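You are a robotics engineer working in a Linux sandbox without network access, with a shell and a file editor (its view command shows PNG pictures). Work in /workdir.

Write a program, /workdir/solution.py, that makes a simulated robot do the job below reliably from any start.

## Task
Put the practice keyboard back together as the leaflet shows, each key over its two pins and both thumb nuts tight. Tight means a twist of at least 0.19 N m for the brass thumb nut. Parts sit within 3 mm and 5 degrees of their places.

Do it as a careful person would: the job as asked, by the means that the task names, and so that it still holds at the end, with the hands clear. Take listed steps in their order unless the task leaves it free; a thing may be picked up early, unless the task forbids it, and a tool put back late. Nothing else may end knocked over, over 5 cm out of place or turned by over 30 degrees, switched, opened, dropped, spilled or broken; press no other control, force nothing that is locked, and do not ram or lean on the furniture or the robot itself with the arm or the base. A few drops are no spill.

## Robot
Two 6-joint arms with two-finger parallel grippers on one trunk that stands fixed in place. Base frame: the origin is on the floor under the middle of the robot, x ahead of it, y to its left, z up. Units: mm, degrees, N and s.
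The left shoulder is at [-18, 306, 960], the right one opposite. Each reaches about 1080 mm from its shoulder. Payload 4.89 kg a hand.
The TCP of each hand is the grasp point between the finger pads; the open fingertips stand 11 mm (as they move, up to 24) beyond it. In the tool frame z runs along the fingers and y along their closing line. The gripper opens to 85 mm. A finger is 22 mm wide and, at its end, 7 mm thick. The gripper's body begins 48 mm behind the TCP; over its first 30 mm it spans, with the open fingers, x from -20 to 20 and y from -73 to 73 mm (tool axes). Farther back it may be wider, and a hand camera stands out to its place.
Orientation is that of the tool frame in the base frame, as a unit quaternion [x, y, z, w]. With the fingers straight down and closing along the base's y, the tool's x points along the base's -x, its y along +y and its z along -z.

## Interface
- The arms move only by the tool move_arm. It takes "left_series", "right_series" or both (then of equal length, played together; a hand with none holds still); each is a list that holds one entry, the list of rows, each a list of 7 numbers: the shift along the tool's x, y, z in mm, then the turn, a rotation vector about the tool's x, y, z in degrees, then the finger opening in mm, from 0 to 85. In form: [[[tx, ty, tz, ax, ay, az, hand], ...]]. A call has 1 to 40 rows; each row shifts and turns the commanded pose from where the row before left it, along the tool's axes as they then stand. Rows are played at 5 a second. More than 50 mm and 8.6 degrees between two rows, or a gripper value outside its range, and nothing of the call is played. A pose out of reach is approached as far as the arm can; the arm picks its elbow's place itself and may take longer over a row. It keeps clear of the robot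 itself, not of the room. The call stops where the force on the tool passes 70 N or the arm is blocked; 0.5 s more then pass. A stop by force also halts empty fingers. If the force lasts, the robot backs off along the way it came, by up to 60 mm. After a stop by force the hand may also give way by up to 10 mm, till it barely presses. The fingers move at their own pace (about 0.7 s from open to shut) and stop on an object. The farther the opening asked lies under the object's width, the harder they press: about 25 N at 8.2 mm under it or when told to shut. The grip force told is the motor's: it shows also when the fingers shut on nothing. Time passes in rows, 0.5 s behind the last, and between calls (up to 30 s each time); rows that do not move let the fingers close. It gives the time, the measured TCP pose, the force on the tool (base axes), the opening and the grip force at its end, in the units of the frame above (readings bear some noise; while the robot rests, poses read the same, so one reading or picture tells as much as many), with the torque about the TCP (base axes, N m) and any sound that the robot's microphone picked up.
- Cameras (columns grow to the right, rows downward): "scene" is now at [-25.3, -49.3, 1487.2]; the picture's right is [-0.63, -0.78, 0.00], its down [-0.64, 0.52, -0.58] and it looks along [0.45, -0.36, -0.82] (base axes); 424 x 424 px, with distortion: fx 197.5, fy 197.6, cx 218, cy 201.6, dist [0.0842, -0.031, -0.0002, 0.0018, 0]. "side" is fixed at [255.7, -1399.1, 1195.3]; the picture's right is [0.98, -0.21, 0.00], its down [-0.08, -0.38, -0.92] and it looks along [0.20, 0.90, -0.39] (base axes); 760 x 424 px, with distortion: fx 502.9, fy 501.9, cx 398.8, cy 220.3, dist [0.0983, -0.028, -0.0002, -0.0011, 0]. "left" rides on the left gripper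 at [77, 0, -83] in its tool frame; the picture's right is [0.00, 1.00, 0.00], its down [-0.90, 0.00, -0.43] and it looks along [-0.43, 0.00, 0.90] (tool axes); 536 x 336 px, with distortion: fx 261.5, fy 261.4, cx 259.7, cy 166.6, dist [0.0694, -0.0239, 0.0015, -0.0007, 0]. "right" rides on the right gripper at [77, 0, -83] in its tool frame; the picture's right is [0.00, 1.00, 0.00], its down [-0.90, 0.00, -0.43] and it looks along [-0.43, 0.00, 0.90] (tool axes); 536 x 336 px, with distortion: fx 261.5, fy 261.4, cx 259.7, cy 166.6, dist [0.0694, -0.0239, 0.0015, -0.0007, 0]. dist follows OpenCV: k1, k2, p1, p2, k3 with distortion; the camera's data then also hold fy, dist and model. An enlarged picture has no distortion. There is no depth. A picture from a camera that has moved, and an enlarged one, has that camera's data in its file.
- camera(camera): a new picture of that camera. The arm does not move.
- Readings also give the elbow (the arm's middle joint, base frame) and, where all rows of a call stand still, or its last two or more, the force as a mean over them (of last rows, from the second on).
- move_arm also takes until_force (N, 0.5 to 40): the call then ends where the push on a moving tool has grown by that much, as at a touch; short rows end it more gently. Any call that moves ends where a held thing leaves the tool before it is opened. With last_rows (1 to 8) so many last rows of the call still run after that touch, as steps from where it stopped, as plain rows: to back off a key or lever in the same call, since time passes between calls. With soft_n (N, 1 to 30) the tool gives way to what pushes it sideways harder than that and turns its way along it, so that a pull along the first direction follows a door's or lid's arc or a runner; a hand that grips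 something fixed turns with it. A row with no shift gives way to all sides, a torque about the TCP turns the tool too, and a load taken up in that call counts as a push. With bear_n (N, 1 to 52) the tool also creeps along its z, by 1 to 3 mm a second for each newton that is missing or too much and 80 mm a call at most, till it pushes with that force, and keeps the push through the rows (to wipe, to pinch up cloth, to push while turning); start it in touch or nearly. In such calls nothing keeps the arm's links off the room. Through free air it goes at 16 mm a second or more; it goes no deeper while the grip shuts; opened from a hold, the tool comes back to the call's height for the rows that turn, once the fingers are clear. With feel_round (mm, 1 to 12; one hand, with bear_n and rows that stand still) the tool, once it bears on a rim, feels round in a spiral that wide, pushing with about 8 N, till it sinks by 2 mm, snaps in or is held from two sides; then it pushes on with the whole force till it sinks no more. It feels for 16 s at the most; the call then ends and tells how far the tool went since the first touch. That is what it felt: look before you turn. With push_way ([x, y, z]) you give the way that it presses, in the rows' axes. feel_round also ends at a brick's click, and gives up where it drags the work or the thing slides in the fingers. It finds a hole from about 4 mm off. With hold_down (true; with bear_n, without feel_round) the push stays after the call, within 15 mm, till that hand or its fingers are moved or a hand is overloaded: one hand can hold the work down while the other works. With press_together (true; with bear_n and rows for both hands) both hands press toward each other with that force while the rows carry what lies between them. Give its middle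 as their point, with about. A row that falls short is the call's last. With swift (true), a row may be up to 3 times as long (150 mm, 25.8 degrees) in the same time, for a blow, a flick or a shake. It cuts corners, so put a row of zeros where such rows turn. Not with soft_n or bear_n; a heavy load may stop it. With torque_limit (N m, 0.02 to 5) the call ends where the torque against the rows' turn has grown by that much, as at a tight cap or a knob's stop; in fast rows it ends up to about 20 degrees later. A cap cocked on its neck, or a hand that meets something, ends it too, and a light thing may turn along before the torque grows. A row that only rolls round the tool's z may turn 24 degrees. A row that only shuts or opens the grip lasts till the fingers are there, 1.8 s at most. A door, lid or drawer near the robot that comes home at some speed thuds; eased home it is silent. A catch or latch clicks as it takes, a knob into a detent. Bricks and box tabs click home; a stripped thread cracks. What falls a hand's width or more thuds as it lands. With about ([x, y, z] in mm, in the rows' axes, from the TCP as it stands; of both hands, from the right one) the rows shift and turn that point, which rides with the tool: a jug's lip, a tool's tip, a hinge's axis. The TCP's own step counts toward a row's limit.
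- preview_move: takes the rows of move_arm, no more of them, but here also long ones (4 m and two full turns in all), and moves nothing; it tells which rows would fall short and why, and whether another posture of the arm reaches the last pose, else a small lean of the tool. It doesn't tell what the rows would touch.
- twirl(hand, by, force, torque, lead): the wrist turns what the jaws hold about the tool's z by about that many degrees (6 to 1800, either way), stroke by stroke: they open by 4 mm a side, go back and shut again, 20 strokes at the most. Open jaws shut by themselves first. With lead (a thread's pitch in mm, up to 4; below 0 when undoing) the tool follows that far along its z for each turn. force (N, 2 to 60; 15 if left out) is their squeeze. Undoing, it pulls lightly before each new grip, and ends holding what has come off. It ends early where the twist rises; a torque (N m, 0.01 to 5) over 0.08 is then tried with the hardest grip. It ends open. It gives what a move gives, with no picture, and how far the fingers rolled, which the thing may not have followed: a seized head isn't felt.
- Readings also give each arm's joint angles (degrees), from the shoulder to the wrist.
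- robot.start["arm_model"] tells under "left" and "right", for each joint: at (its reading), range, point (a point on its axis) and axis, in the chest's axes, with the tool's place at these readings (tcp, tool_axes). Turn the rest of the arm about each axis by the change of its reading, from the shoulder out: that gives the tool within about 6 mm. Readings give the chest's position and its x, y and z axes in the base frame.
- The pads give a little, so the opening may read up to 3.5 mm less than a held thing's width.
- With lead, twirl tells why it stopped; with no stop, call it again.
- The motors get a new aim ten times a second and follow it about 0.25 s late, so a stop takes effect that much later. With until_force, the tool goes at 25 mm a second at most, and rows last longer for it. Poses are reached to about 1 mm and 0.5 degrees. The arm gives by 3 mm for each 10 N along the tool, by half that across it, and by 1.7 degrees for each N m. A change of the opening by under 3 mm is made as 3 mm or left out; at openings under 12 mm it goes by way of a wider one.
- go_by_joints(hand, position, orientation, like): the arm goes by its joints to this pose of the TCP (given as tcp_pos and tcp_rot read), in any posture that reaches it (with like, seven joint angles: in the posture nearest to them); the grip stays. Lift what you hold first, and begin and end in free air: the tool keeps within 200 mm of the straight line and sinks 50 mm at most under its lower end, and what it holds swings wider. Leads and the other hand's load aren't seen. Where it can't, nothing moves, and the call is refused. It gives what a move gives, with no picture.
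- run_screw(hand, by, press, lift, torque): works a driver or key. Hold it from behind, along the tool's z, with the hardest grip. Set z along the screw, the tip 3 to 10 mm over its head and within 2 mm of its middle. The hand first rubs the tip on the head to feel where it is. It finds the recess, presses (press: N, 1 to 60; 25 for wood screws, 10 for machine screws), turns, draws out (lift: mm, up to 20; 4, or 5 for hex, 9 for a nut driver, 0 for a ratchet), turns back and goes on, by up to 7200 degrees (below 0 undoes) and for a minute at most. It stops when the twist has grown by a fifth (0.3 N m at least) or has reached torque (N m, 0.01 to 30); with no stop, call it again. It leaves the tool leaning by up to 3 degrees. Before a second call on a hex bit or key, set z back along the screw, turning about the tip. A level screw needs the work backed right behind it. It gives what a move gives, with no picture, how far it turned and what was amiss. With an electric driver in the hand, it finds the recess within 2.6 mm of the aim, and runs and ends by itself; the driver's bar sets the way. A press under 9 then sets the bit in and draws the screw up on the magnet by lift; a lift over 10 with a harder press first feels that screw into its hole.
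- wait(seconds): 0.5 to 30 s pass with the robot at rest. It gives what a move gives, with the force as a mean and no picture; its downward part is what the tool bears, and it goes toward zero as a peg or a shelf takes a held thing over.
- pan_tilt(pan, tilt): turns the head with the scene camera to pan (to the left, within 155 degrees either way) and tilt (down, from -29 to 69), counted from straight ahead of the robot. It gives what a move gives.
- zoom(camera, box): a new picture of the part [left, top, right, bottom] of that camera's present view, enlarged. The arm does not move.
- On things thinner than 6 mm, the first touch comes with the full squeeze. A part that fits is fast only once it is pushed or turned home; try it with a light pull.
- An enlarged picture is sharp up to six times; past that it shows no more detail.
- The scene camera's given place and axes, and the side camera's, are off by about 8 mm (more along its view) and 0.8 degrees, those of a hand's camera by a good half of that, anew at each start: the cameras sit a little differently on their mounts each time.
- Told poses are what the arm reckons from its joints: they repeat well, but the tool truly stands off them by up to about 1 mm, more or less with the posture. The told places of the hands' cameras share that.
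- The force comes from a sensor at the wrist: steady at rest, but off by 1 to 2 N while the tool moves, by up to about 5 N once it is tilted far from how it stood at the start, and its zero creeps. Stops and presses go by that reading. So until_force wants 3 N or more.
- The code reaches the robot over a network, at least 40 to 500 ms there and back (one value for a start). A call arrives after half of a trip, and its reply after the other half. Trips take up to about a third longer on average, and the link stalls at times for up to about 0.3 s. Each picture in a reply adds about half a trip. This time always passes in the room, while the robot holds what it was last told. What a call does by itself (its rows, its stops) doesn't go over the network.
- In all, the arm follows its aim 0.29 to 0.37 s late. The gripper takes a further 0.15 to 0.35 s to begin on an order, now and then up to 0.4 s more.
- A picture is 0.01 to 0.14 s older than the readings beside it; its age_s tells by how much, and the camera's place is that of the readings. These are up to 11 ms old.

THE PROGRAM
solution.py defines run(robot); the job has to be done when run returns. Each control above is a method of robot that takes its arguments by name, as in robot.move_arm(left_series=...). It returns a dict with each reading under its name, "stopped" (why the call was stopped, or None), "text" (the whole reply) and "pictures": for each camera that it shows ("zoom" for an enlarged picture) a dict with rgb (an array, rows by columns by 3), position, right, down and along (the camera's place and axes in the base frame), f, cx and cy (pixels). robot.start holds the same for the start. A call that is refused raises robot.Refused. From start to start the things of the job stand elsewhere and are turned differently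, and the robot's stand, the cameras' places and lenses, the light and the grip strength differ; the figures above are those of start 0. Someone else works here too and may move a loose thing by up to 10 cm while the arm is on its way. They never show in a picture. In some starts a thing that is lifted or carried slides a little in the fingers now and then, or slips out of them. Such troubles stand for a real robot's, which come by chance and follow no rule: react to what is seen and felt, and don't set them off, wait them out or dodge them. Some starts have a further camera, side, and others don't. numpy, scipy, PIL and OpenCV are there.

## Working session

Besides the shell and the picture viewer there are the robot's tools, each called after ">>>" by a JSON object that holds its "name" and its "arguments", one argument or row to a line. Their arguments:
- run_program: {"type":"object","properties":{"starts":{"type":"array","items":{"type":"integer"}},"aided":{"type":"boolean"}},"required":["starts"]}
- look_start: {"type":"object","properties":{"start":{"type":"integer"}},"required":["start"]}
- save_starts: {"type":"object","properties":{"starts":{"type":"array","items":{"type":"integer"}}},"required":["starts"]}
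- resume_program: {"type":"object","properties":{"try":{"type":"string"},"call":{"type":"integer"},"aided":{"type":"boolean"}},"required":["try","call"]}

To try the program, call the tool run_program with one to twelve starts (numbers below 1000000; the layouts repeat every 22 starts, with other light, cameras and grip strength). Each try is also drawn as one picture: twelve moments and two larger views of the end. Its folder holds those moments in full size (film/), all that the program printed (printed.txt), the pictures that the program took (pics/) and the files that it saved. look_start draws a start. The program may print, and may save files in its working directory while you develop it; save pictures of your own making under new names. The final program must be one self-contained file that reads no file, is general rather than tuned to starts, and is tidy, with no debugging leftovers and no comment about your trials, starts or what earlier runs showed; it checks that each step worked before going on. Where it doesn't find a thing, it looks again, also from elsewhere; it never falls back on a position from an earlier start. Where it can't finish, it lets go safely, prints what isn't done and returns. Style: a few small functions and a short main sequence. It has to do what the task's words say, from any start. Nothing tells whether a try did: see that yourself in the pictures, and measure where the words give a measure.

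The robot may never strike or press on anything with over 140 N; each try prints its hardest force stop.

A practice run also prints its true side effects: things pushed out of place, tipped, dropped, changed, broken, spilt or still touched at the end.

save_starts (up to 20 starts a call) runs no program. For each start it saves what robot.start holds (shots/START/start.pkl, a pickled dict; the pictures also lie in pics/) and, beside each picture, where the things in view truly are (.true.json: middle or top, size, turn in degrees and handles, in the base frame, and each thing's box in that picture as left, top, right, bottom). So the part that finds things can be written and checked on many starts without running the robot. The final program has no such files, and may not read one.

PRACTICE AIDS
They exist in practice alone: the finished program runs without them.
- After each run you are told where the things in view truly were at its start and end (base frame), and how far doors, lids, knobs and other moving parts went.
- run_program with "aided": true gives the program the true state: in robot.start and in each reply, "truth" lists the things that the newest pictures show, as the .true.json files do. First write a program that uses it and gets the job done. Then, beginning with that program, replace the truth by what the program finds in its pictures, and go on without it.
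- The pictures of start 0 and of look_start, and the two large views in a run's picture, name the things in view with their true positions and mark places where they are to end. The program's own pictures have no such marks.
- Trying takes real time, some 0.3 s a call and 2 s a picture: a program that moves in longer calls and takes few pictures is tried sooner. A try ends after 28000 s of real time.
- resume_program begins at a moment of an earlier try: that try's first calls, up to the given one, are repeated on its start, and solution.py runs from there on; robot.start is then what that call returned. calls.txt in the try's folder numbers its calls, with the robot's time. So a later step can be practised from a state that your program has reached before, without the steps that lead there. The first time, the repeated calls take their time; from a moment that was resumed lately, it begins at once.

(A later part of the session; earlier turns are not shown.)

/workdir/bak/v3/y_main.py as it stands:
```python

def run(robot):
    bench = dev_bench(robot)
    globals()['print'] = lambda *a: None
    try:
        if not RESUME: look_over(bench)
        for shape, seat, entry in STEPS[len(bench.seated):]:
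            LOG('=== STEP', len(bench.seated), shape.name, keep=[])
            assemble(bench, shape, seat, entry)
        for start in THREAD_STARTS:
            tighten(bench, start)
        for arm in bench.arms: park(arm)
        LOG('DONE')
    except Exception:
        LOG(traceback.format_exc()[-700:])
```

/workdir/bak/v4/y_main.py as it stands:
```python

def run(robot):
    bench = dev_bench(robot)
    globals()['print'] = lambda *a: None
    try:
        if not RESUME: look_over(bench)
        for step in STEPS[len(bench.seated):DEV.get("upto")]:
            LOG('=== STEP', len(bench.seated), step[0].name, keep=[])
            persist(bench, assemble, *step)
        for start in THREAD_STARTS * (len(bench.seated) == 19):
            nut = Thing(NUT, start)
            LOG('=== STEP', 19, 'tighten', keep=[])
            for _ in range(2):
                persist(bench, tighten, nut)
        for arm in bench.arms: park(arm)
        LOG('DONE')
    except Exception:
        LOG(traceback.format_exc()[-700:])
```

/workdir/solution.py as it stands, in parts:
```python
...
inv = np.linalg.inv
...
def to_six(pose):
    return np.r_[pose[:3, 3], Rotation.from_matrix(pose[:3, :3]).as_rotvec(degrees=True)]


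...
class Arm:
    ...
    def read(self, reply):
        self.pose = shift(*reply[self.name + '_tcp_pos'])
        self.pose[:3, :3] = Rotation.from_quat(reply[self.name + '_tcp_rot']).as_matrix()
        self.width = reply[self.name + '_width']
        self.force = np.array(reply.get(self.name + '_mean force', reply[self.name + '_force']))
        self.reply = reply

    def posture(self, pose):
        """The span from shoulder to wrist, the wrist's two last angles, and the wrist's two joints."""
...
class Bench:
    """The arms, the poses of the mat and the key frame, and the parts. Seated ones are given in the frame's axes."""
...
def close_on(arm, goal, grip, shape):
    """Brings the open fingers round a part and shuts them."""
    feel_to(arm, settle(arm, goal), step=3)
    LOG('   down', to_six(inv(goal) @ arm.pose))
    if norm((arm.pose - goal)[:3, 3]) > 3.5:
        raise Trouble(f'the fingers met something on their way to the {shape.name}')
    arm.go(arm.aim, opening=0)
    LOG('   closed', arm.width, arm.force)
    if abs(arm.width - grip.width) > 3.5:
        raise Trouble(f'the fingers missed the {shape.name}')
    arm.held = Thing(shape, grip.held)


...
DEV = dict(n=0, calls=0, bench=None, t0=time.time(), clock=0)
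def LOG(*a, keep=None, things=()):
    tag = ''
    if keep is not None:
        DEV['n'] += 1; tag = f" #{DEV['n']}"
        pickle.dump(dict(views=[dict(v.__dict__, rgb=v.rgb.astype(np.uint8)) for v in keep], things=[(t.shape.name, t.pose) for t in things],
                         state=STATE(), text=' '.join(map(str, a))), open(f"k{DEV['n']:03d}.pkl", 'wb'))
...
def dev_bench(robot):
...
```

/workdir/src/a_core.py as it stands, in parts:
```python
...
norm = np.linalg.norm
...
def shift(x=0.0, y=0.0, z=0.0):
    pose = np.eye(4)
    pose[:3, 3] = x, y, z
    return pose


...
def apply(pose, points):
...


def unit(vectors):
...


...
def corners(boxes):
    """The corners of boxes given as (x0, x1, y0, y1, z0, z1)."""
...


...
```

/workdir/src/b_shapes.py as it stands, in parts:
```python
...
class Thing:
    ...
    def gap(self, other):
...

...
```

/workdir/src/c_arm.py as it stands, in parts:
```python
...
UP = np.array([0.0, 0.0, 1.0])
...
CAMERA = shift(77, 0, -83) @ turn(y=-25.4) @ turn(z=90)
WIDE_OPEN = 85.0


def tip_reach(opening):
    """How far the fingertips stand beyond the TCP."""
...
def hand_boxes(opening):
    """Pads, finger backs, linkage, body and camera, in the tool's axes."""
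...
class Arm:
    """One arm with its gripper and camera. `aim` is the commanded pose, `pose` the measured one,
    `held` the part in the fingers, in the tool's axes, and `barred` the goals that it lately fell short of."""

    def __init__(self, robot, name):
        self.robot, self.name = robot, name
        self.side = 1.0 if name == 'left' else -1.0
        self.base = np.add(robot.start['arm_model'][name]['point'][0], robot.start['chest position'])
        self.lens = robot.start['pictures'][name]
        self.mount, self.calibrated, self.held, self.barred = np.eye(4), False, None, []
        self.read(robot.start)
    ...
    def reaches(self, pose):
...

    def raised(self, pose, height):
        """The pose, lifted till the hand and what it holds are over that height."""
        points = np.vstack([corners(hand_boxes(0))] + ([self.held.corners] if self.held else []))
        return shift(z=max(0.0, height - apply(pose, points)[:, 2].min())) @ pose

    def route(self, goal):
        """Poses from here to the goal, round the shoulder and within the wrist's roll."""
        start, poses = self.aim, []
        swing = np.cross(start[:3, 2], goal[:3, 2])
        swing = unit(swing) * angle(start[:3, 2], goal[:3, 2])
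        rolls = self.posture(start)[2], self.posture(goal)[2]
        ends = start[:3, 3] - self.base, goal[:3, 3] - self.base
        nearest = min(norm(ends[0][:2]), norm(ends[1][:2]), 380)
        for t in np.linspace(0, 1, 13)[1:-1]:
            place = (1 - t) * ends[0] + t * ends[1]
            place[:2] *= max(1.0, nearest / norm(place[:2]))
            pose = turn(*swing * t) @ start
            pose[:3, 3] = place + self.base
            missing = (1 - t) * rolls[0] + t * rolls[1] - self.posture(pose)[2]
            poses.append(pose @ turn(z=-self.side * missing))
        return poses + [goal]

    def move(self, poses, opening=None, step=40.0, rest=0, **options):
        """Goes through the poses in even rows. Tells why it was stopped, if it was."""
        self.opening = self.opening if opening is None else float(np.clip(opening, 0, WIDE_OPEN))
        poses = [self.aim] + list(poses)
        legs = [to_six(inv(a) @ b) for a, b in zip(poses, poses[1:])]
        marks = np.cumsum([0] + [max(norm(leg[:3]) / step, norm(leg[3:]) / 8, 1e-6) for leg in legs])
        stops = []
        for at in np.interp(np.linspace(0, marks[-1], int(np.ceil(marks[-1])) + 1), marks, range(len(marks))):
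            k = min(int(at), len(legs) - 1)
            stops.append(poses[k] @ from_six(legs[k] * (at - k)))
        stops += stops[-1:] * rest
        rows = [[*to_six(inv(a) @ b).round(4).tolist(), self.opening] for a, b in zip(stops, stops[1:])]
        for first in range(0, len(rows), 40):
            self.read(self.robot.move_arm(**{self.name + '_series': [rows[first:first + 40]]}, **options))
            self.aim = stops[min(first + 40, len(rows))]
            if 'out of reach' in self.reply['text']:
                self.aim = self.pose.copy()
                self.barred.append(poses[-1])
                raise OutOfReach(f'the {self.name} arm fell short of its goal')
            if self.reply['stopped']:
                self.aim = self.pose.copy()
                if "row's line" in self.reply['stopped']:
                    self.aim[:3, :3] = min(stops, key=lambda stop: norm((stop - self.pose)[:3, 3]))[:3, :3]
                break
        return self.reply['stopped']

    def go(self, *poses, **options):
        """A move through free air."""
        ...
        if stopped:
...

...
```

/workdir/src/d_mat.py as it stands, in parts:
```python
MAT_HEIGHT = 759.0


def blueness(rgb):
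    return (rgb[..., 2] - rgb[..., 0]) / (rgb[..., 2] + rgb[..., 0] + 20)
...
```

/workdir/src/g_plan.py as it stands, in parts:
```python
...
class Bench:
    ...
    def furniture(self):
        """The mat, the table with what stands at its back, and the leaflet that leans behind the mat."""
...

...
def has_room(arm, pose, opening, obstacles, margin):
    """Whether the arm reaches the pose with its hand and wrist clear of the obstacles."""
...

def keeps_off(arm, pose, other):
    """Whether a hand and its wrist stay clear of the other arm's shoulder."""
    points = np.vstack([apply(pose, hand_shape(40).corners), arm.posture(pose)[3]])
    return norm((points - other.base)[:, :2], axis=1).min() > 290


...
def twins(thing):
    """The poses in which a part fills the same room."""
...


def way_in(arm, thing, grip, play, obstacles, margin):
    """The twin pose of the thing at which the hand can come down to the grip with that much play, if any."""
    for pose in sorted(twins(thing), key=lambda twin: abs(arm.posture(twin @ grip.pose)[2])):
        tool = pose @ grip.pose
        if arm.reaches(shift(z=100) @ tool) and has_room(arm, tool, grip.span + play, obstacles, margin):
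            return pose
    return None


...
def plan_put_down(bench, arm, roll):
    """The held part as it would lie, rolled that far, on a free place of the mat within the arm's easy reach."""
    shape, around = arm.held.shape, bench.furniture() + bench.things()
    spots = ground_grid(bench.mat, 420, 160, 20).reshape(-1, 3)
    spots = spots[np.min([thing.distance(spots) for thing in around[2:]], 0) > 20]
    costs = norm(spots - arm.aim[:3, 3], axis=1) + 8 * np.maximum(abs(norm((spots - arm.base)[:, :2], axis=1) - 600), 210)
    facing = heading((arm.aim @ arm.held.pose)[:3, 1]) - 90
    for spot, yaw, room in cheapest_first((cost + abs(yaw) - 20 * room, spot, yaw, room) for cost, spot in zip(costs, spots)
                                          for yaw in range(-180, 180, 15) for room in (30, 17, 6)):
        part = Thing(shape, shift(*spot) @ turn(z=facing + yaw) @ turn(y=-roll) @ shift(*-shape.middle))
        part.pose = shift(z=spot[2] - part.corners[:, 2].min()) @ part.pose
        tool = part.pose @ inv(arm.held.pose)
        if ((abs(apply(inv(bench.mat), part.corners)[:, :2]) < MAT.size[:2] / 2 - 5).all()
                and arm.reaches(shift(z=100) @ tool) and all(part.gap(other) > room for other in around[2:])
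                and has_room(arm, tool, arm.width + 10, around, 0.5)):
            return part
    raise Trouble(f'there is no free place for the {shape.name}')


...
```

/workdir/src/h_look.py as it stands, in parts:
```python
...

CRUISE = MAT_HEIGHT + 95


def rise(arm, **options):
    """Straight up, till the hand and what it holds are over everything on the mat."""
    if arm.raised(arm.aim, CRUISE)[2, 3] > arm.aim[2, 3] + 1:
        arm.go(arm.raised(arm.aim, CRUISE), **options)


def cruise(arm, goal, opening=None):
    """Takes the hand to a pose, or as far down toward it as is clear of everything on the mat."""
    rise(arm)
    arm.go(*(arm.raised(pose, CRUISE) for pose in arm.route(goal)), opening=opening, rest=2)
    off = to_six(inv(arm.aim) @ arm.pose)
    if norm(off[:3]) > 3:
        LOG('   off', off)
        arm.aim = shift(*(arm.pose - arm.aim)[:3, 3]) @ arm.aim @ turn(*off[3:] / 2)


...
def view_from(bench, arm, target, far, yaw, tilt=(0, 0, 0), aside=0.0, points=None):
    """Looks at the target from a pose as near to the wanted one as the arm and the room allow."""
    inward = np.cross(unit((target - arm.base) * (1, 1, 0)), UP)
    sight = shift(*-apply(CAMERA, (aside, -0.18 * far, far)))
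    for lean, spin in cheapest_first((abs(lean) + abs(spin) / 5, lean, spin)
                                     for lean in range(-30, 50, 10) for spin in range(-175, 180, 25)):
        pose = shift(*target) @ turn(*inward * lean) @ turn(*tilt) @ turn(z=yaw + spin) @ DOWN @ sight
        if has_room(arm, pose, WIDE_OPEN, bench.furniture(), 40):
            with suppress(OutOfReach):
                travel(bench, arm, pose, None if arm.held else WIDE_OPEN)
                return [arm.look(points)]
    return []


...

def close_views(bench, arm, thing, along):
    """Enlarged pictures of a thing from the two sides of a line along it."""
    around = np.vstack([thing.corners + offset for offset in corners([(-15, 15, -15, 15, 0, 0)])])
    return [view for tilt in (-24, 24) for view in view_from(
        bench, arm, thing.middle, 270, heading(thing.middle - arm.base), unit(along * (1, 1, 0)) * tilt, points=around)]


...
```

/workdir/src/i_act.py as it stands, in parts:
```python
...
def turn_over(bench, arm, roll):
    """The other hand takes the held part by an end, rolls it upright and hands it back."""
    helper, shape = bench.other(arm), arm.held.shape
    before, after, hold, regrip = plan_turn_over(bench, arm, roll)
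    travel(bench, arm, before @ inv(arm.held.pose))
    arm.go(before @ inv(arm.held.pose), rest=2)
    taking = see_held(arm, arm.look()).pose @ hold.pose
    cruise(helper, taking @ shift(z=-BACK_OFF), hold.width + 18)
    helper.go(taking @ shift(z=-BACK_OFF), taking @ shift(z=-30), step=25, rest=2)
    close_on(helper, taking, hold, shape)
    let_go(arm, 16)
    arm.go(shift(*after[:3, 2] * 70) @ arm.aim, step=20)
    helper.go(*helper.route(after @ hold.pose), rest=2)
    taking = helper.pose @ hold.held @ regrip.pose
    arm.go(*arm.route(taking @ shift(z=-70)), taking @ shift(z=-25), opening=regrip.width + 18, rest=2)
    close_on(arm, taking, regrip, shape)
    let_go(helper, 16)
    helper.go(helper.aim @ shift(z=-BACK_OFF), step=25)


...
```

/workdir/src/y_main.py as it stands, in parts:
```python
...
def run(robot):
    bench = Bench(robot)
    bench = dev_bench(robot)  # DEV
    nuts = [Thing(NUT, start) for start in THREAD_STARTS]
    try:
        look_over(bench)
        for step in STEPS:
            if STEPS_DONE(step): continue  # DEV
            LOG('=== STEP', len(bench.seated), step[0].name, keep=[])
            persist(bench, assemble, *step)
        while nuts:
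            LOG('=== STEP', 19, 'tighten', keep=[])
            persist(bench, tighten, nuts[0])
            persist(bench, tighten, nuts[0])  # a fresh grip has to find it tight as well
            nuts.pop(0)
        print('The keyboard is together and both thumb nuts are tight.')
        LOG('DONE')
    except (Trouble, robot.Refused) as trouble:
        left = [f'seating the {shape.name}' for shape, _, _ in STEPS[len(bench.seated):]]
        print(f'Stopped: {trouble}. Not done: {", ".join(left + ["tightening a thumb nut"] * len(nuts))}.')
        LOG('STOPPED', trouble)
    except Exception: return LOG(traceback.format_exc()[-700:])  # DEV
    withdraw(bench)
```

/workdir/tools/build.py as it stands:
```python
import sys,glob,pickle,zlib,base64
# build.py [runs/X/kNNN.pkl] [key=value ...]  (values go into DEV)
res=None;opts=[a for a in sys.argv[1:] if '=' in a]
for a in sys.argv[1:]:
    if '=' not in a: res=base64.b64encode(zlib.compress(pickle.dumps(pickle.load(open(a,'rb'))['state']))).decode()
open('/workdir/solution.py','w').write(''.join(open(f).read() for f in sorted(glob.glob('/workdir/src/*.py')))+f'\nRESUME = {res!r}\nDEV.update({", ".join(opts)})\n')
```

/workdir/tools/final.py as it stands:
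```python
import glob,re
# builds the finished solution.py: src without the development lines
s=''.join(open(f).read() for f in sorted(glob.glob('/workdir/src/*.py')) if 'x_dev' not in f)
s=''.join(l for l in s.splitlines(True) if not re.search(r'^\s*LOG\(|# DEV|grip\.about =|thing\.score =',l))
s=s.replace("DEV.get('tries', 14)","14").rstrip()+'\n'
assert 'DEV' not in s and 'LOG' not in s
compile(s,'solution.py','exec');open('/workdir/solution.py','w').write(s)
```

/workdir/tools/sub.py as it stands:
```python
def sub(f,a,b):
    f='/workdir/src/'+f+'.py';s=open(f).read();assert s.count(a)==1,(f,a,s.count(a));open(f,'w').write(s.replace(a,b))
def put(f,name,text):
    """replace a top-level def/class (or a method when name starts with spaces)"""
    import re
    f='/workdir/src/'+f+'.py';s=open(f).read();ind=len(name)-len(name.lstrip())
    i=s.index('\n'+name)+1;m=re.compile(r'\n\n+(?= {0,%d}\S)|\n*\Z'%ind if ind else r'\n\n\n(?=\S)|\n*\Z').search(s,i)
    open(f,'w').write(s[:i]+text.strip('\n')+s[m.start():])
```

View /workdir/view/m.png

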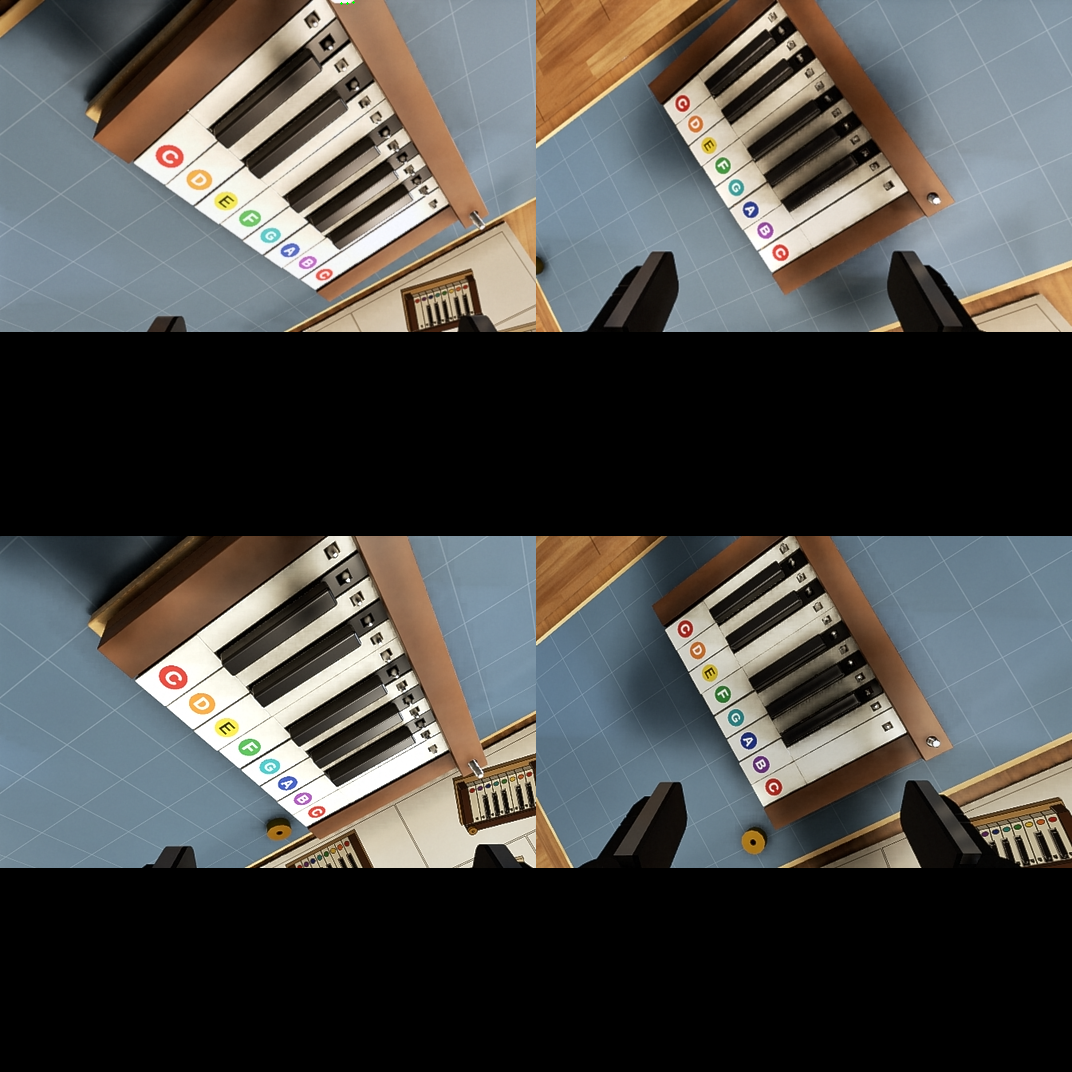

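```bash
cd /workdir && export OMP_NUM_THREADS=1; awk "/STEP 6/,0" runs/025_start63/log.txt | cut -c1-150 | head -24; awk "/STEP 13/,0" runs/025_start64/log.txt | cut -c1-150 | head -8; grep -h SHORT runs/025*/log.txt | cut -c1-220;  for f in runs/025*/log.txt; do echo -n "$(grep -c ' off ' $f) "; done; grep -h " off " runs/025_start{48,59,62}/log.txt | head -8 | cut -c1-80
```

```text
[180|383|439] === STEP 6 blue dot key #44
[184|389|445] close 1.17 blue dot key [ 0.32  0.33  0.68  0.12 -0.59 -0.04] at [ -47. -157.   11.] 0 #45
[187|395|450] pregrasp right (10, 9, 180, 0, 0, 0) 14 0.87 [-0.24 -0.18  0.03  0.03 -0.01 -0.04] #46
[189|400|453]    down [ -0.03  -0.44 -21.93   0.2    0.03  -0.1 ]
[189|400|453] TROUBLE the fingers met something on their way to the blue dot key []
[193|411|460]    off [ -0.34   0.04 -20.37  -0.     0.23  -0.09]
[196|414|464] seek 0.83 [ 0.02 -0.01 -0.14  0.13  0.11  0.08] #47
[202|423|472] sought 0
[202|423|472] stock 19 #48
[206|429|477] close 1.16 blue dot key [-0.07 -0.06 -0.07 -0.02 -0.07  0.01] at [ -47. -158.   11.] 0 #49
[209|435|482] pregrasp right (10, 9, 180, 0, 0, 0) 14 0.88 [-0.1  -0.2  -0.07 -0.07 -0.03 -0.02] #50
[211|440|486]    down [  0.4   -1.13 -23.42   0.37   0.22  -0.07]
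[211|440|486] TROUBLE the fingers met something on their way to the blue dot key []
[215|451|493]    off [  0.35   0.46 -23.57  -0.23   0.34  -0.2 ]
[218|454|497] seek 0.84 [ 0.24  0.07  0.1   0.04  0.01 -0.06] #51
[224|463|505] sought 0
[224|463|505] stock 19 #52
[228|469|510] close 1.14 blue dot key [-0.02  0.01  0.58  0.02  0.01 -0.01] at [ -47. -158.   11.] 0 #53
[231|475|515] pregrasp right (10, 9, 180, 0, 0, 0) 14 0.88 [-0.13  0.31 -0.22  0.07 -0.01 -0.03] #54
[233|480|518]    down [  0.35  -1.06 -21.25   0.35   0.06  -0.24]
[233|480|518] TROUBLE the fingers met something on their way to the blue dot key []
[237|491|525]    off [  0.43   0.81 -21.07  -0.34   0.46  -0.32]
[240|494|530] seek 0.84 [-0.12  0.    0.01 -0.08  0.01  0.05] #55
[246|504|538] sought 0
[443|772|845] === STEP 13 black key #102
[447|778|850] close 0.77 black key [ 0.03  0.36 -0.17  0.2  -0.07 -0.02] at [ 335. -126.   16.] 0 #103
[450|781|853] pregrasp right (30, 9, 180, 0, 0, 0) 14 0.69 [-0.99 -0.15 -0.07  0.15 -0.05 -0.59] #104
[452|785|856]    down [  1.69  -0.66 -18.42  -0.06  -0.07   0.11]
[452|785|856] TROUBLE the fingers met something on their way to the black key []
[456|793|862]    off [  0.76  -0.1  -18.64  -0.34  -0.11  -0.03]
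[459|795|865] seek 0.77 [ 0.35 -0.14  0.29  0.16 -0.05 -0.  ] #105
[465|802|872] sought 0
[139|277|294]    SHORT ["right hand out of reach, approached as far as the arm can: row 3 (row 3: the arm would meet the robot's body; short by 15.0 mm and 5.0 degrees)"]
[156|304|318]    SHORT ["right hand out of reach, approached as far as the arm can: row 2 (row 2: the arm would meet the robot's body; short by 3.0 mm and 1.0 degrees)"]
[163|316|329]    SHORT ["right hand out of reach, approached as far as the arm can: row 8 (row 8: the arm would meet the robot's body; short by 11.0 mm and 1.0 degrees)"]
[164|318|330]    SHORT ["right hand out of reach, approached as far as the arm can: row 1 (row 1: the arm would meet the robot's body; short by 2.0 mm and 5.0 degrees)"]
[165|319|331]    SHORT ["right hand out of reach, approached as far as the arm can: row 1 (row 1: the arm would meet the robot's body; short by 2.0 mm and 6.0 degrees)"]
[166|320|332]    SHORT ["right hand out of reach, approached as far as the arm can: row 1 (row 1: the arm would meet the robot's body; short by 2.0 mm and 7.0 degrees)"]
[167|321|333]    SHORT ["right hand out of reach, approached as far as the arm can: row 1 (row 1: the arm would meet the robot's body; short by 1.0 mm and 7.0 degrees)"]
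[168|322|334]    SHORT ["right hand out of reach, approached as far as the arm can: row 1 (row 1: the arm would meet the robot's body; short by 1.0 mm and 8.0 degrees)"]
4 10 3 9 6 7 7 6 5 15 20 3 [197|387|458]    off [-2.58  1.    1.33 -0.1  -0.01 -0.35]
[270|517|590]    off [ 1.92  0.07 -2.4  -0.28  0.16  0.2 ]
[311|606|677]    off [-1.73 -2.03 -1.48 -0.1   0.05  0.16]
[470|913|1027]    off [-1.52 -0.93 -2.63  0.03  0.1  -0.14]
[177|336|403]    off [-1.96 -1.9  -1.43 -0.17 -0.28  0.03]
[243|459|530]    off [-0.83  0.35  3.87  0.07  0.05 -0.16]
[270|507|578]    off [-0.79 -0.23 -3.   -0.06  0.22  0.2 ]
[482|869|1026]    off [-0.15 -1.22 -2.85 -0.09  0.02  0.06]
```

```bash
cd /workdir && export OMP_NUM_THREADS=1; python tools/build.py runs/025_start63/k044.pkl tries=1 && python - <<'E'
s=open('solution.py').read()
s=s.replace("    LOG('   down', to_six(inv(goal) @ arm.pose))","    LOG('   down', to_six(inv(goal) @ arm.pose), arm.reply['text'], arm.posture(goal)); raise SystemError")
open('solution.py','w').write(s)
E
```

```text
(no output)
```

>>> {"name": "resume_program", "arguments": {
  "try": "025_start63",
  "call": 180
}}

```text
start 63: the program crashed; ended at 384 s after 0 calls; force stops 0; side effects: none; picture: runs/026_start63/film.png
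truly, at the start (base frame, mm): key frame middle [433.0, -600.0, 798.0], turned -90.0 degrees; red dot key middle [340.0, -308.0, 769.0], turned -90.0 degrees; black key middle [329.0, -780.0, 775.0], turned -90.0 degrees; orange dot key middle [663.0, -357.0, 766.0], turned -80.0 degrees; black key middle [329.0, -828.0, 775.0], turned -90.0 degrees; yellow dot key middle [340.0, -196.0, 769.0], turned -90.0 degrees; green dot key middle [332.0, -243.0, 769.0], turned -90.0 degrees; black key middle [350.0, -892.0, 775.0], turned -87.0 degrees; teal dot key middle [530.0, -308.0, 769.0], turned -90.0 degrees; black key middle [329.0, -924.0, 775.0], turned -90.0 degrees; blue dot key middle [278.0, -554.0, 769.0], turned -11.0 degrees; black key middle [379.0, -1002.0, 775.0], turned 162.0 degrees; purple dot key middle [530.0, -420.0, 769.0], turned -90.0 degrees; wide red dot key middle [340.0, -364.0, 769.0], turned -90.0 degrees; contact strip middle [450.0, -890.0, 764.0], turned -90.0 degrees; cheek block middle [530.0, -252.0, 776.0], turned -90.0 degrees
truly, at the end (base frame, mm): key frame middle [433.0, -600.0, 798.0], turned -90.0 degrees; red dot key middle [435.0, -518.0, 799.0], turned -90.0 degrees; black key middle [329.0, -780.0, 775.0], turned -90.0 degrees; orange dot key middle [435.0, -541.0, 799.0], turned -90.0 degrees; black key middle [329.0, -828.0, 775.0], turned -90.0 degrees; yellow dot key middle [435.0, -565.0, 799.0], turned -89.0 degrees; green dot key middle [436.0, -588.0, 799.0], turned -89.0 degrees; black key middle [350.0, -892.0, 775.0], turned -87.0 degrees; teal dot key middle [435.0, -612.0, 799.0], turned -90.0 degrees; black key middle [329.0, -924.0, 775.0], turned -90.0 degrees; blue dot key middle [278.0, -554.0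, 769.0], turned -11.0 degrees; black key middle [379.0, -1002.0, 775.0], turned 162.0 degrees; purple dot key middle [530.0, -420.0, 769.0], turned -90.0 degrees; wide red dot key middle [340.0, -364.0, 769.0], turned -90.0 degrees; contact strip middle [448.0, -599.0, 782.0], turned -90.0 degrees; cheek block middle [530.0, -252.0, 776.0], turned -90.0 degrees
Traceback (most recent call last):
  File "solution.py", line 1458, in run
    bench = Bench(robot)
  File "solution.py", line 701, in __init__
    self.robot, self.arms = robot, [Arm(robot, 'right'), Arm(robot, 'left')]
                                    ~~~^^^^^^^^^^^^^^^^
  File "solution.py", line 301, in __init__
    self.lens = robot.start['pictures'][name]
                ~~~~~~~~~~~~~~~~~~~~~~~^^^^^^
KeyError: 'right'
```

```bash
cd /workdir && grep -v "^left" runs/026*/log.txt | cut -c1-400 | head -24;  awk "/STEP 4/,/STEP 5/" runs/025_start54/log.txt | grep -v "held\|frame\|miss" | cut -c1-20,75-170 | head -30
```

```text
[134|268|286] === ST
[138|274|292] close 5] at [ -54. -182.   11.] 0 #33
[139|277|294]    SHO arm can: row 3 (row 3: the arm would meet the robot's body; short by 15.0 mm and 5.0 degrees)"]
[139|277|294] TROUBL
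[145|286|302] seek 0
[151|294|310] sought
[151|294|310] stock 
[155|301|315] close ] at [ -54. -182.   11.] 0 #36
[156|304|318]    SHO arm can: row 2 (row 2: the arm would meet the robot's body; short by 3.0 mm and 1.0 degrees)"]
[156|304|318] TROUBL
[162|312|327] seek 0
[163|316|329]    SHO arm can: row 8 (row 8: the arm would meet the robot's body; short by 11.0 mm and 1.0 degrees)"]
[164|318|330]    SHO arm can: row 1 (row 1: the arm would meet the robot's body; short by 2.0 mm and 5.0 degrees)"]
[165|319|331]    SHO arm can: row 1 (row 1: the arm would meet the robot's body; short by 2.0 mm and 6.0 degrees)"]
[166|320|332]    SHO arm can: row 1 (row 1: the arm would meet the robot's body; short by 2.0 mm and 7.0 degrees)"]
[167|321|333]    SHO arm can: row 1 (row 1: the arm would meet the robot's body; short by 1.0 mm and 7.0 degrees)"]
[168|322|334]    SHO arm can: row 1 (row 1: the arm would meet the robot's body; short by 1.0 mm and 8.0 degrees)"]
[174|329|340] sought
[174|329|340] stock 
[178|335|346] close 3] at [ -54. -182.   11.] 0 #39
[181|341|352] pregra13 -0.02  0.    0.08] #40
[183|346|355]    dow
[184|348|357]    clo
[190|362|379] lowere
[196|373|391] seated 0.22] False #43
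[196|373|391] === STgrep: runs/026*/log.txt: No such file or directory
```

```bash
cd /workdir && export OMP_NUM_THREADS=1; python - <<'E'
s=open('src/y_main.py').read().replace("    bench = Bench(robot)\n    bench = dev_bench(robot)  # DEV\n","    bench = dev_bench(robot)\n");open('src/y_main.py','w').write(s)
s=open('tools/final.py').read().replace('''"14").rstrip()''','''"14").replace('dev_bench','Bench').rstrip()''');open('tools/final.py','w').write(s)
E
python tools/build.py runs/025_start63/k044.pkl tries=1 && python - <<'E'
s=open('solution.py').read()
s=s.replace("    LOG('   down', to_six(inv(goal) @ arm.pose))","    LOG('   down', to_six(inv(goal) @ arm.pose), arm.reply['text'], arm.posture(goal)); raise SystemError")
open('solution.py','w').write(s)
E
```

```text
(no output)
```

>>> {"name": "resume_program", "arguments": {
  "try": "025_start63",
  "call": 180
}}

```text
start 63: the program ran to its end; ended at 400 s after 9 calls; force stops 0; side effects: none; picture: runs/027_start63/film.png
truly, at the start (base frame, mm): key frame middle [433.0, -600.0, 798.0], turned -90.0 degrees; red dot key middle [340.0, -308.0, 769.0], turned -90.0 degrees; black key middle [329.0, -780.0, 775.0], turned -90.0 degrees; orange dot key middle [663.0, -357.0, 766.0], turned -80.0 degrees; black key middle [329.0, -828.0, 775.0], turned -90.0 degrees; yellow dot key middle [340.0, -196.0, 769.0], turned -90.0 degrees; green dot key middle [332.0, -243.0, 769.0], turned -90.0 degrees; black key middle [350.0, -892.0, 775.0], turned -87.0 degrees; teal dot key middle [530.0, -308.0, 769.0], turned -90.0 degrees; black key middle [329.0, -924.0, 775.0], turned -90.0 degrees; blue dot key middle [278.0, -554.0, 769.0], turned -11.0 degrees; black key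 middle [379.0, -1002.0, 775.0], turned 162.0 degrees; purple dot key middle [530.0, -420.0, 769.0], turned -90.0 degrees; wide red dot key middle [340.0, -364.0, 769.0], turned -90.0 degrees; contact strip middle [450.0, -890.0, 764.0], turned -90.0 degrees; cheek block middle [530.0, -252.0, 776.0], turned -90.0 degrees
truly, at the end (base frame, mm): key frame middle [433.0, -600.0, 798.0], turned -90.0 degrees; red dot key middle [435.0, -518.0, 799.0], turned -90.0 degrees; black key middle [329.0, -780.0, 775.0], turned -90.0 degrees; orange dot key middle [435.0, -541.0, 799.0], turned -90.0 degrees; black key middle [329.0, -828.0, 775.0], turned -90.0 degrees; yellow dot key middle [435.0, -565.0, 799.0], turned -89.0 degrees; green dot key middle [436.0, -588.0, 799.0], turned -89.0 degrees; black key middle [350.0, -892.0, 775.0], turned -87.0 degrees; teal dot key middle [435.0, -612.0, 799.0], turned -90.0 degrees; black key middle [329.0, -924.0, 775.0], turned -90.0 degrees; blue dot key middle [278.0, -554.0, 769.0], turned -11.0 degrees; black key middle [379.0, -1002.0, 775.0], turned 162.0 degrees; purple dot key middle [530.0, -420.0, 769.0], turned -90.0 degrees; wide red dot key middle [340.0, -364.0, 769.0], turned -90.0 degrees; contact strip middle [448.0, -599.0, 782.0], turned -90.0 degrees; cheek block middle [530.0, -252.0, 776.0], turned -90.0 degrees
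```

```bash
cd /workdir && grep -v "^left" runs/027*/log.txt | cut -c1-400 | head -20
```

```text
[0|0|0] === STEP 6 blue dot key #1
[4|389|6] close 1.16 blue dot key [ 0.36  0.4   0.65  0.09 -0.64 -0.02] at [ -47. -157.   11.] 0 #2
[7|395|12] pregrasp right (10, 9, 180, 0, 0, 0) 14 0.87 [-0.26 -0.28  0.11 -0.02 -0.02 -0.05] #3
[9|400|15]    down [  0.45  -0.3  -22.08   0.06  -0.2   -0.09] clock: 400.3
right_tcp_pos: [280.7, -545.6, 816.4]
right_tcp_rot: [0.774, 0.633, -0.001, 0.001]
right_force: [-0.1, 0.5, -0.2]
right_moment: [-0.07, -0.01, -0.01]
right_width: 26.9
right_gripper_force: 0.1
right_joint angles: [-61.5, -17.6, 0.0, 159.1, 141.6, 90.0, 39.9]
right_elbow: [5.1, -304.1, 1364.9]
right joints allow a turn about the tool's z of: [0.0, -210.0]
chest position: [-0.1, 0.0, 960.0]
chest axes: [[1.0, 0.0, 0.0], [0.0, 1.0, 0.0], [0.0, 0.0, 1.0]]
head pan, tilt: [-42.2, 54.1] (np.float64(192.96910493228964), np.float64(90.08503529049798), np.float64(39.96364439517913), array([[ 280.58, -546.18, 1036.32],
       [ 232.98, -458.24, 1036.28]]))
[9|400|15] e "solution.py", line 1372, in assemble
    carry_to_seat(bench, thing, seat, way, *plan)
    ~~~~~~~~~~~~~^^^^^^^^^^^^^^^^^^^^^^^^^^^^^^^^
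```

```bash
cd /workdir && awk "/STEP 10/,/STEP 11/" runs/025_start60/log.txt | grep -v "frame\|move_arm" | cut -d']' -f2- | awk '/held/{h=$0;next} /miss/{print h,$0;next} {print}' | tr -s ' ' | cut -c1-110 | head -36;  awk "/STEP 15/,/STEP 16/" runs/025_start59/log.txt | grep "lowered\|pregrasp" | cut -d']' -f2- | cut -c1-60 | paste - - 
```

```text
 === STEP 10 black key #73
 close 0.75 black key [-0.73 0.23 1.1 -0.67 -0.22 -0.24] at [ 275. -106. 16.] 0 #74
 pregrasp right (30, 9, 0, 0, 0, 0) 14 0.61 [ 0.41 0.08 0.18 0.03 -0.16 0.24] #75
 down [-0.07 0.37 0.1 0.05 -0.24 0.25]
 closed 10.7 [0.04 0.02 0.46]
 held 0.66 0.66 [-0.31 -0.28 -0.38 0.52 0.02 0.44] #76 miss [ 0.84 1.08 35.63]
 held 0.7 0.65 [-0.38 -1.63 4.96 -3.37 -0.07 0.2 ] #77 miss [0.47 2.1 8.06]
 held 0.68 0.69 [-0.15 -0.24 -0.11 0.24 0.09 0.19] #78 miss [0.63 1.88 7.08]
 held 0.7 0.7 [-0.16 -1.92 5.45 -3.59 -0.08 -0.02] #79 miss [0.57 1.87 7.03]
 held 0.67 0.66 [-0.57 -1.01 4.58 -3.96 0.05 0.08] #80 miss [0.74 0.78 0.28]
 lowered -23.0 drop 0.5 [-3.4 -0.6 1.5]
 held 0.67 0.65 [-0.87 -0.4 -0.94 0.83 -0.05 -0.21] #81 miss [0.6 1.84 6.14]
 held 0.69 0.65 [-0.63 -1.48 5. -3.24 -0.01 0.04] #82 miss [0.95 1.63 7.57]
 held 0.68 0.65 [-0.61 -0.87 4.91 -3.84 0.01 0.16] #83 miss [0.41 0.96 1.3 ]
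 held 0.69 0.69 [-0.31 -0.83 4.9 -3.83 0.03 0.14] #84 miss [0.4 0.9 0.8]
 lowered -2.9 drop 0.5 [-0.4 0.1 -0.7]
 held 0.69 0.68 [-0.28 -1.67 5.21 -3.53 -0.02 0.27] #85 miss [0.6 2.14 4.12]
 held 0.66 0.67 [-0.19 -0.1 -0.01 0.02 0.05 0.22] #86 miss [0.41 1.66 6.38]
 held 0.68 0.69 [ 0.07 -0.43 0.01 -0.04 -0.06 0.23] #87 miss [0.35 0.95 0.13]
 held 0.68 0.69 [-0.21 -1.67 5.23 -3.42 -0.07 0.24] #88 miss [0.48 1.57 6.98]
 held 0.66 0.66 [-0.48 -1.05 4.41 -3.81 0.06 0.03] #89 miss [0.74 0.38 0.55]
 lowered -22.8 drop 0.5 [-0.9 -0.2 -0.6]
 held 0.65 0.67 [-0.38 -0.47 0.01 -0.08 -0.01 0.28] #90 miss [1.77 1.98 4.2 ]
 held 0.65 0.66 [-0.09 -1.26 4.02 -2.63 -0.04 0.49] #91 miss [0.16 1.75 5.93]
 held 0.66 0.67 [ 0.01 -0.29 -0.25 0.31 -0.01 0.39] #92 miss [1.1 1.3 5.89]
 held 0.68 0.68 [ 0.22 -2.15 5.37 -3.52 -0.07 0.65] #93 miss [0.46 1.58 7.58]
 held 0.68 0.69 [-0.2 0.02 0.14 -0.1 0.03 0.16] #94 miss [0.11 2. 7.4 ]
 held 0.67 0.67 [ 0.11 -1.79 5.44 -3.61 -0.06 0.52] #95 miss [0.34 1.83 7.9 ]
 held 0.69 0.69 [ 0.03 -0.5 -0.65 0.26 0.06 0.18] #96 miss [0.79 2.2 8.13]
 held 0.68 0.67 [-0.11 -1.72 5.43 -3.62 -0.03 0.55] #97 miss [0.43 1.92 7.91]
 TROUBLE the black key could not be lined up [array([-44.78, 28.93, 101.22])]
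 seek 0.7 [ 0.52 -0.17 0.17 0.06 0.14 -0.02] #98
 put down [ 1.06 1.26 -0.76 -0.04 0.11 0.1 ] [ 240. -100. 15.5]
 sought 0
 stock 19 #99
 close 0.73 black key [-1.22 -1.67 0.97 -0.77 -1.29 -0.14] at [ 238. -101. 16.] 0 #100
 pregrasp left (10, 7, 180, 0, 0, 0) 14 0.82 [0.09 0.15 0.54	 lowered 0.0 drop 5 [ 0.4  1.8 -0.6]
 lowered -19.1 drop 5 [ 0.7  1.5 -1.2]	 lowered -0.1 drop 5 [ 1.   0.5 -0.6]
 lowered -53.1 drop 5 [ 0.3  1.4 -0.4]	 lowered -54.2 drop 5 [ 0.3  1.3 -0.8]
 lowered -50.8 drop 5 [-0.3  1.2 -1.2]	 pregrasp left (10, 7, 180, 0, 0, 0) 14 0.78 [-0.18  0.26  0
 lowered -16.4 drop 5 [ 0.8  2.  -1. ]	 lowered -52.8 drop 5 [ 0.5  1.1 -1.6]
 lowered -52.4 drop 5 [ 0.2  1.1 -0.9]	 lowered -51.7 drop 5 [ 0.2  0.8 -1.5]
 lowered 0.9 drop 5 [ 0.7  1.8 -1. ]	
```

```bash
cd /workdir && cat > tools/slides.py <<'E'
import sys,glob,re,numpy as np
for f in sorted(glob.glob(f'/workdir/runs/{sys.argv[1]}*/log.txt')):
    R={};step=g=0
    for l in open(f):
        t=l.split('] ',1)[-1]
        if 'STEP' in t: step=t.split()[2]
        if 'closed' in t: g+=1
        if t.strip().startswith('held'): R.setdefault((step,g),[]).append([float(x) for x in re.findall(r'-?\d+\.\d*',t)])
    for k,a in R.items():
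        a=np.array(a);far=(abs(a[:,3])>2)|(abs(a[:,5])>2)
        if far.any(): print(f.split('/')[3][-2:],k[0],f'{far.sum()}/{len(a)}',np.median(a[far],0).round(2)[[0,1,3,4,5]])
E
python tools/slides.py 025; python tools/slides.py 021 | awk '$2<9 || $2>13'
```

```text
48 16 1/3 [ 0.67  0.68  0.3  -1.04  2.27]
51 17 1/28 [ 0.65  0.61 -2.01  0.   -0.02]
54 4 2/2 [ 0.72  0.78 -2.7   4.38 -2.18]
54 7 2/2 [ 0.78  0.66  1.5  -2.2   3.4 ]
54 9 4/5 [ 0.69  0.61  1.25 -2.13  2.95]
55 10 2/2 [ 0.52  0.5   2.11 -2.5   4.  ]
55 13 6/6 [ 0.48  0.45  0.62 -3.38  2.23]
59 14 9/17 [0.7  0.68 1.84 0.57 3.62]
59 15 2/12 [ 0.66  0.64  1.72 -0.87  3.72]
60 10 13/22 [ 0.68  0.67 -1.63  5.   -3.59]
60 10 10/19 [ 0.64  0.57  2.03  1.48 -2.72]
60 13 3/9 [ 0.69  0.62 -2.05  1.   -0.21]
62 11 11/12 [ 0.6   0.54  0.62 -1.94  2.93]
62 14 2/2 [ 0.74  0.66  1.21 -3.5   2.24]
64 10 1/3 [ 0.74  0.75  0.2  -1.92  2.87]
65 5 4/5 [ 0.75  0.74 -0.25  4.38  2.86]
65 9 1/3 [0.58 0.56 0.71 1.24 2.46]
46 16 1/26 [ 0.66  0.64  0.87 -3.43  2.88]
47 0 2/5 [ 0.64  0.63 -0.03 -0.66 -2.68]
47 2 1/1 [0.6  0.69 2.17 1.46 0.85]
53 5 4/4 [ 0.76  0.62  1.7  -3.8   5.96]
56 18 1/1 [ 0.4   0.36 -2.52  0.    0.  ]
```

```bash
cd /workdir && export OMP_NUM_THREADS=1
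cat > tools/e1.py <<'E'
from sub import *
sub('d_mat',"MAT_HEIGHT = 759.0\n\n\n","# ---------------------------------------------------------------- finding the mat\n\n")
sub('c_arm',"WIDE_OPEN = 85.0\n","WIDE_OPEN = 85.0\nMAT_HEIGHT = 759.0\nCRUISE = MAT_HEIGHT + 95\n")
sub('h_look',"CRUISE = MAT_HEIGHT + 95\n\n\n","")
put('c_arm','    def raised','''
    def raised(self, pose):
        """The pose, lifted till the hand and what it holds are over everything on the mat."""
        points = np.vstack([corners(hand_boxes(0))] + ([self.held.corners] if self.held else []))
        return shift(z=max(0.0, CRUISE - apply(pose, points)[:, 2].min())) @ pose

    def drawn_out(self, pose):
        """The pose, shifted till the hand is far enough from the shoulder to turn freely."""
        out = (self.posture(pose)[3][0] - self.base) * (1, 1, 0)
        return shift(*unit(out) * max(0.0, 350 - norm(out))) @ pose
''')
sub('c_arm','''    def route(self, goal):
        """Poses from here to the goal, round the shoulder and within the wrist's roll."""
        start, poses = self.aim, []
''','''    def route(self, start, goal):
        """Poses from the start to the goal, round the shoulder and within the wrist's roll."""
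        poses = [start]
''')
sub('c_arm','''    def move(self, poses''','''    def way_to(self, goal):
        """Poses toward the goal that stay over everything on the mat."""
        return [self.raised(pose) for pose in self.route(self.drawn_out(self.aim), self.drawn_out(goal)) + [goal]]

    def rows(self, poses):
        return [[*to_six(inv(a) @ b).round(4).tolist(), self.opening] for a, b in zip(poses, poses[1:])]

    def has_way(self, goal):
        """Asks the robot whether the arm gets to the goal and a little beyond it, once the other arm is out of the way."""
        beyond = shift(*unit((self.base - goal[:3, 3]) * (1, 1, 0)) * 10 - 3 * UP) @ goal
        text = self.robot.preview_move(**{self.name + '_series': [self.rows([self.aim, *self.way_to(goal), beyond])]})['text']
        if 'fall short' in text and 'other arm' not in text:
            LOG('   no way', text[-150:])
            self.barred.append(goal)
        return self.reaches(goal)

    def move(self, poses''')
sub('c_arm',"        rows = [[*to_six(inv(a) @ b).round(4).tolist(), self.opening] for a, b in zip(stops, stops[1:])]\n","        rows = self.rows(stops)\n")
sub('c_arm',"""            if 'out of reach' in self.reply['text']:
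""","""            stalled = norm((self.aim - self.pose)[:3, 3]) > 10 and not self.reply['stopped'] and 'bear_n' not in options
            if stalled or 'out of reach' in self.reply['text']:
""")
sub('c_arm',"the goals that it lately fell short of","the goals that it lately could not get to")
sub('h_look',"""    if arm.raised(arm.aim, CRUISE)[2, 3] > arm.aim[2, 3] + 1:
        arm.go(arm.raised(arm.aim, CRUISE), **options)""","""    if arm.raised(arm.aim)[2, 3] > arm.aim[2, 3] + 1:
        arm.go(arm.raised(arm.aim), **options)""")
sub('h_look',"arm.go(*(arm.raised(pose, CRUISE) for pose in arm.route(goal)), opening","arm.go(*arm.way_to(goal), opening")
sub('h_look',"        LOG('   off', off)\n","")
sub('h_look',"        if has_room(arm, pose, WIDE_OPEN, bench.furniture(), 40):","        if has_room(arm, pose, WIDE_OPEN, bench.furniture(), 40) and arm.has_way(pose):")
sub('i_act',"helper.route(after @ hold.pose)","helper.route(helper.aim, after @ hold.pose)")
sub('i_act',"arm.route(taking @ shift(z=-70))","arm.route(arm.aim, taking @ shift(z=-70))")
sub('g_plan',"def keeps_off",'''def comes_down(arm, pose, opening, obstacles, margin):
    """Whether the hand can come down to the pose, clear of the obstacles and of the robot itself."""
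    return arm.reaches(shift(z=100) @ pose) and has_room(arm, pose, opening, obstacles, margin) and arm.has_way(pose)


def keeps_off''')
sub('g_plan',"""    for pose in sorted(twins(thing), key=lambda twin: abs(arm.posture(twin @ grip.pose)[2])):
        tool = pose @ grip.pose
        if arm.reaches(shift(z=100) @ tool) and has_room(arm, tool, grip.span + play, obstacles, margin):
            return pose
    return None
""","""    poses = sorted(twins(thing), key=lambda twin: abs(arm.posture(twin @ grip.pose)[2]))
    return next((pose for pose in poses if comes_down(arm, pose @ grip.pose, grip.span + play, obstacles, margin)), None)
""")
sub('g_plan',"""        tool = part.pose @ inv(arm.held.pose)
""","")
sub('g_plan',"""                and arm.reaches(shift(z=100) @ tool) and all(part.gap(other) > room for other in around[2:])
                and has_room(arm, tool, arm.width + 10, around, 0.5)):""","""                and all(part.gap(other) > room for other in around[2:])
                and comes_down(arm, part.pose @ inv(arm.held.pose), arm.width + 10, around, 0.5)):""")
put('h_look','def close_views','''
def close_views(arm, thing, base):
    """Enlarged pictures of a thing from its two sides, with as much as fits in of the base that it lies on."""
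''')
E
grep -n "way_in" src/*.py
```

```text
src/g_plan.py:108:def way_in(arm, thing, grip, play, obstacles, margin):
src/g_plan.py:125:    at_part = functools.cache(lambda arm, grip, play: way_in(arm, thing, grip, play, around, 1.5) is not None)
src/g_plan.py:126:    at_seat = functools.cache(lambda arm, grip, drop: way_in(
src/g_plan.py:148:            if way_in(arm, thing, grip, play, around, 1.5) is not None and (
src/i_act.py:35:    thing.pose = way_in(arm, thing, grip, play, bench.furniture() + others, 1.5)
src/i_act.py:213:    seated = way_in(arm, Thing(thing.shape, bench.frame @ shift(z=drop) @ seat), grip, 4,
```

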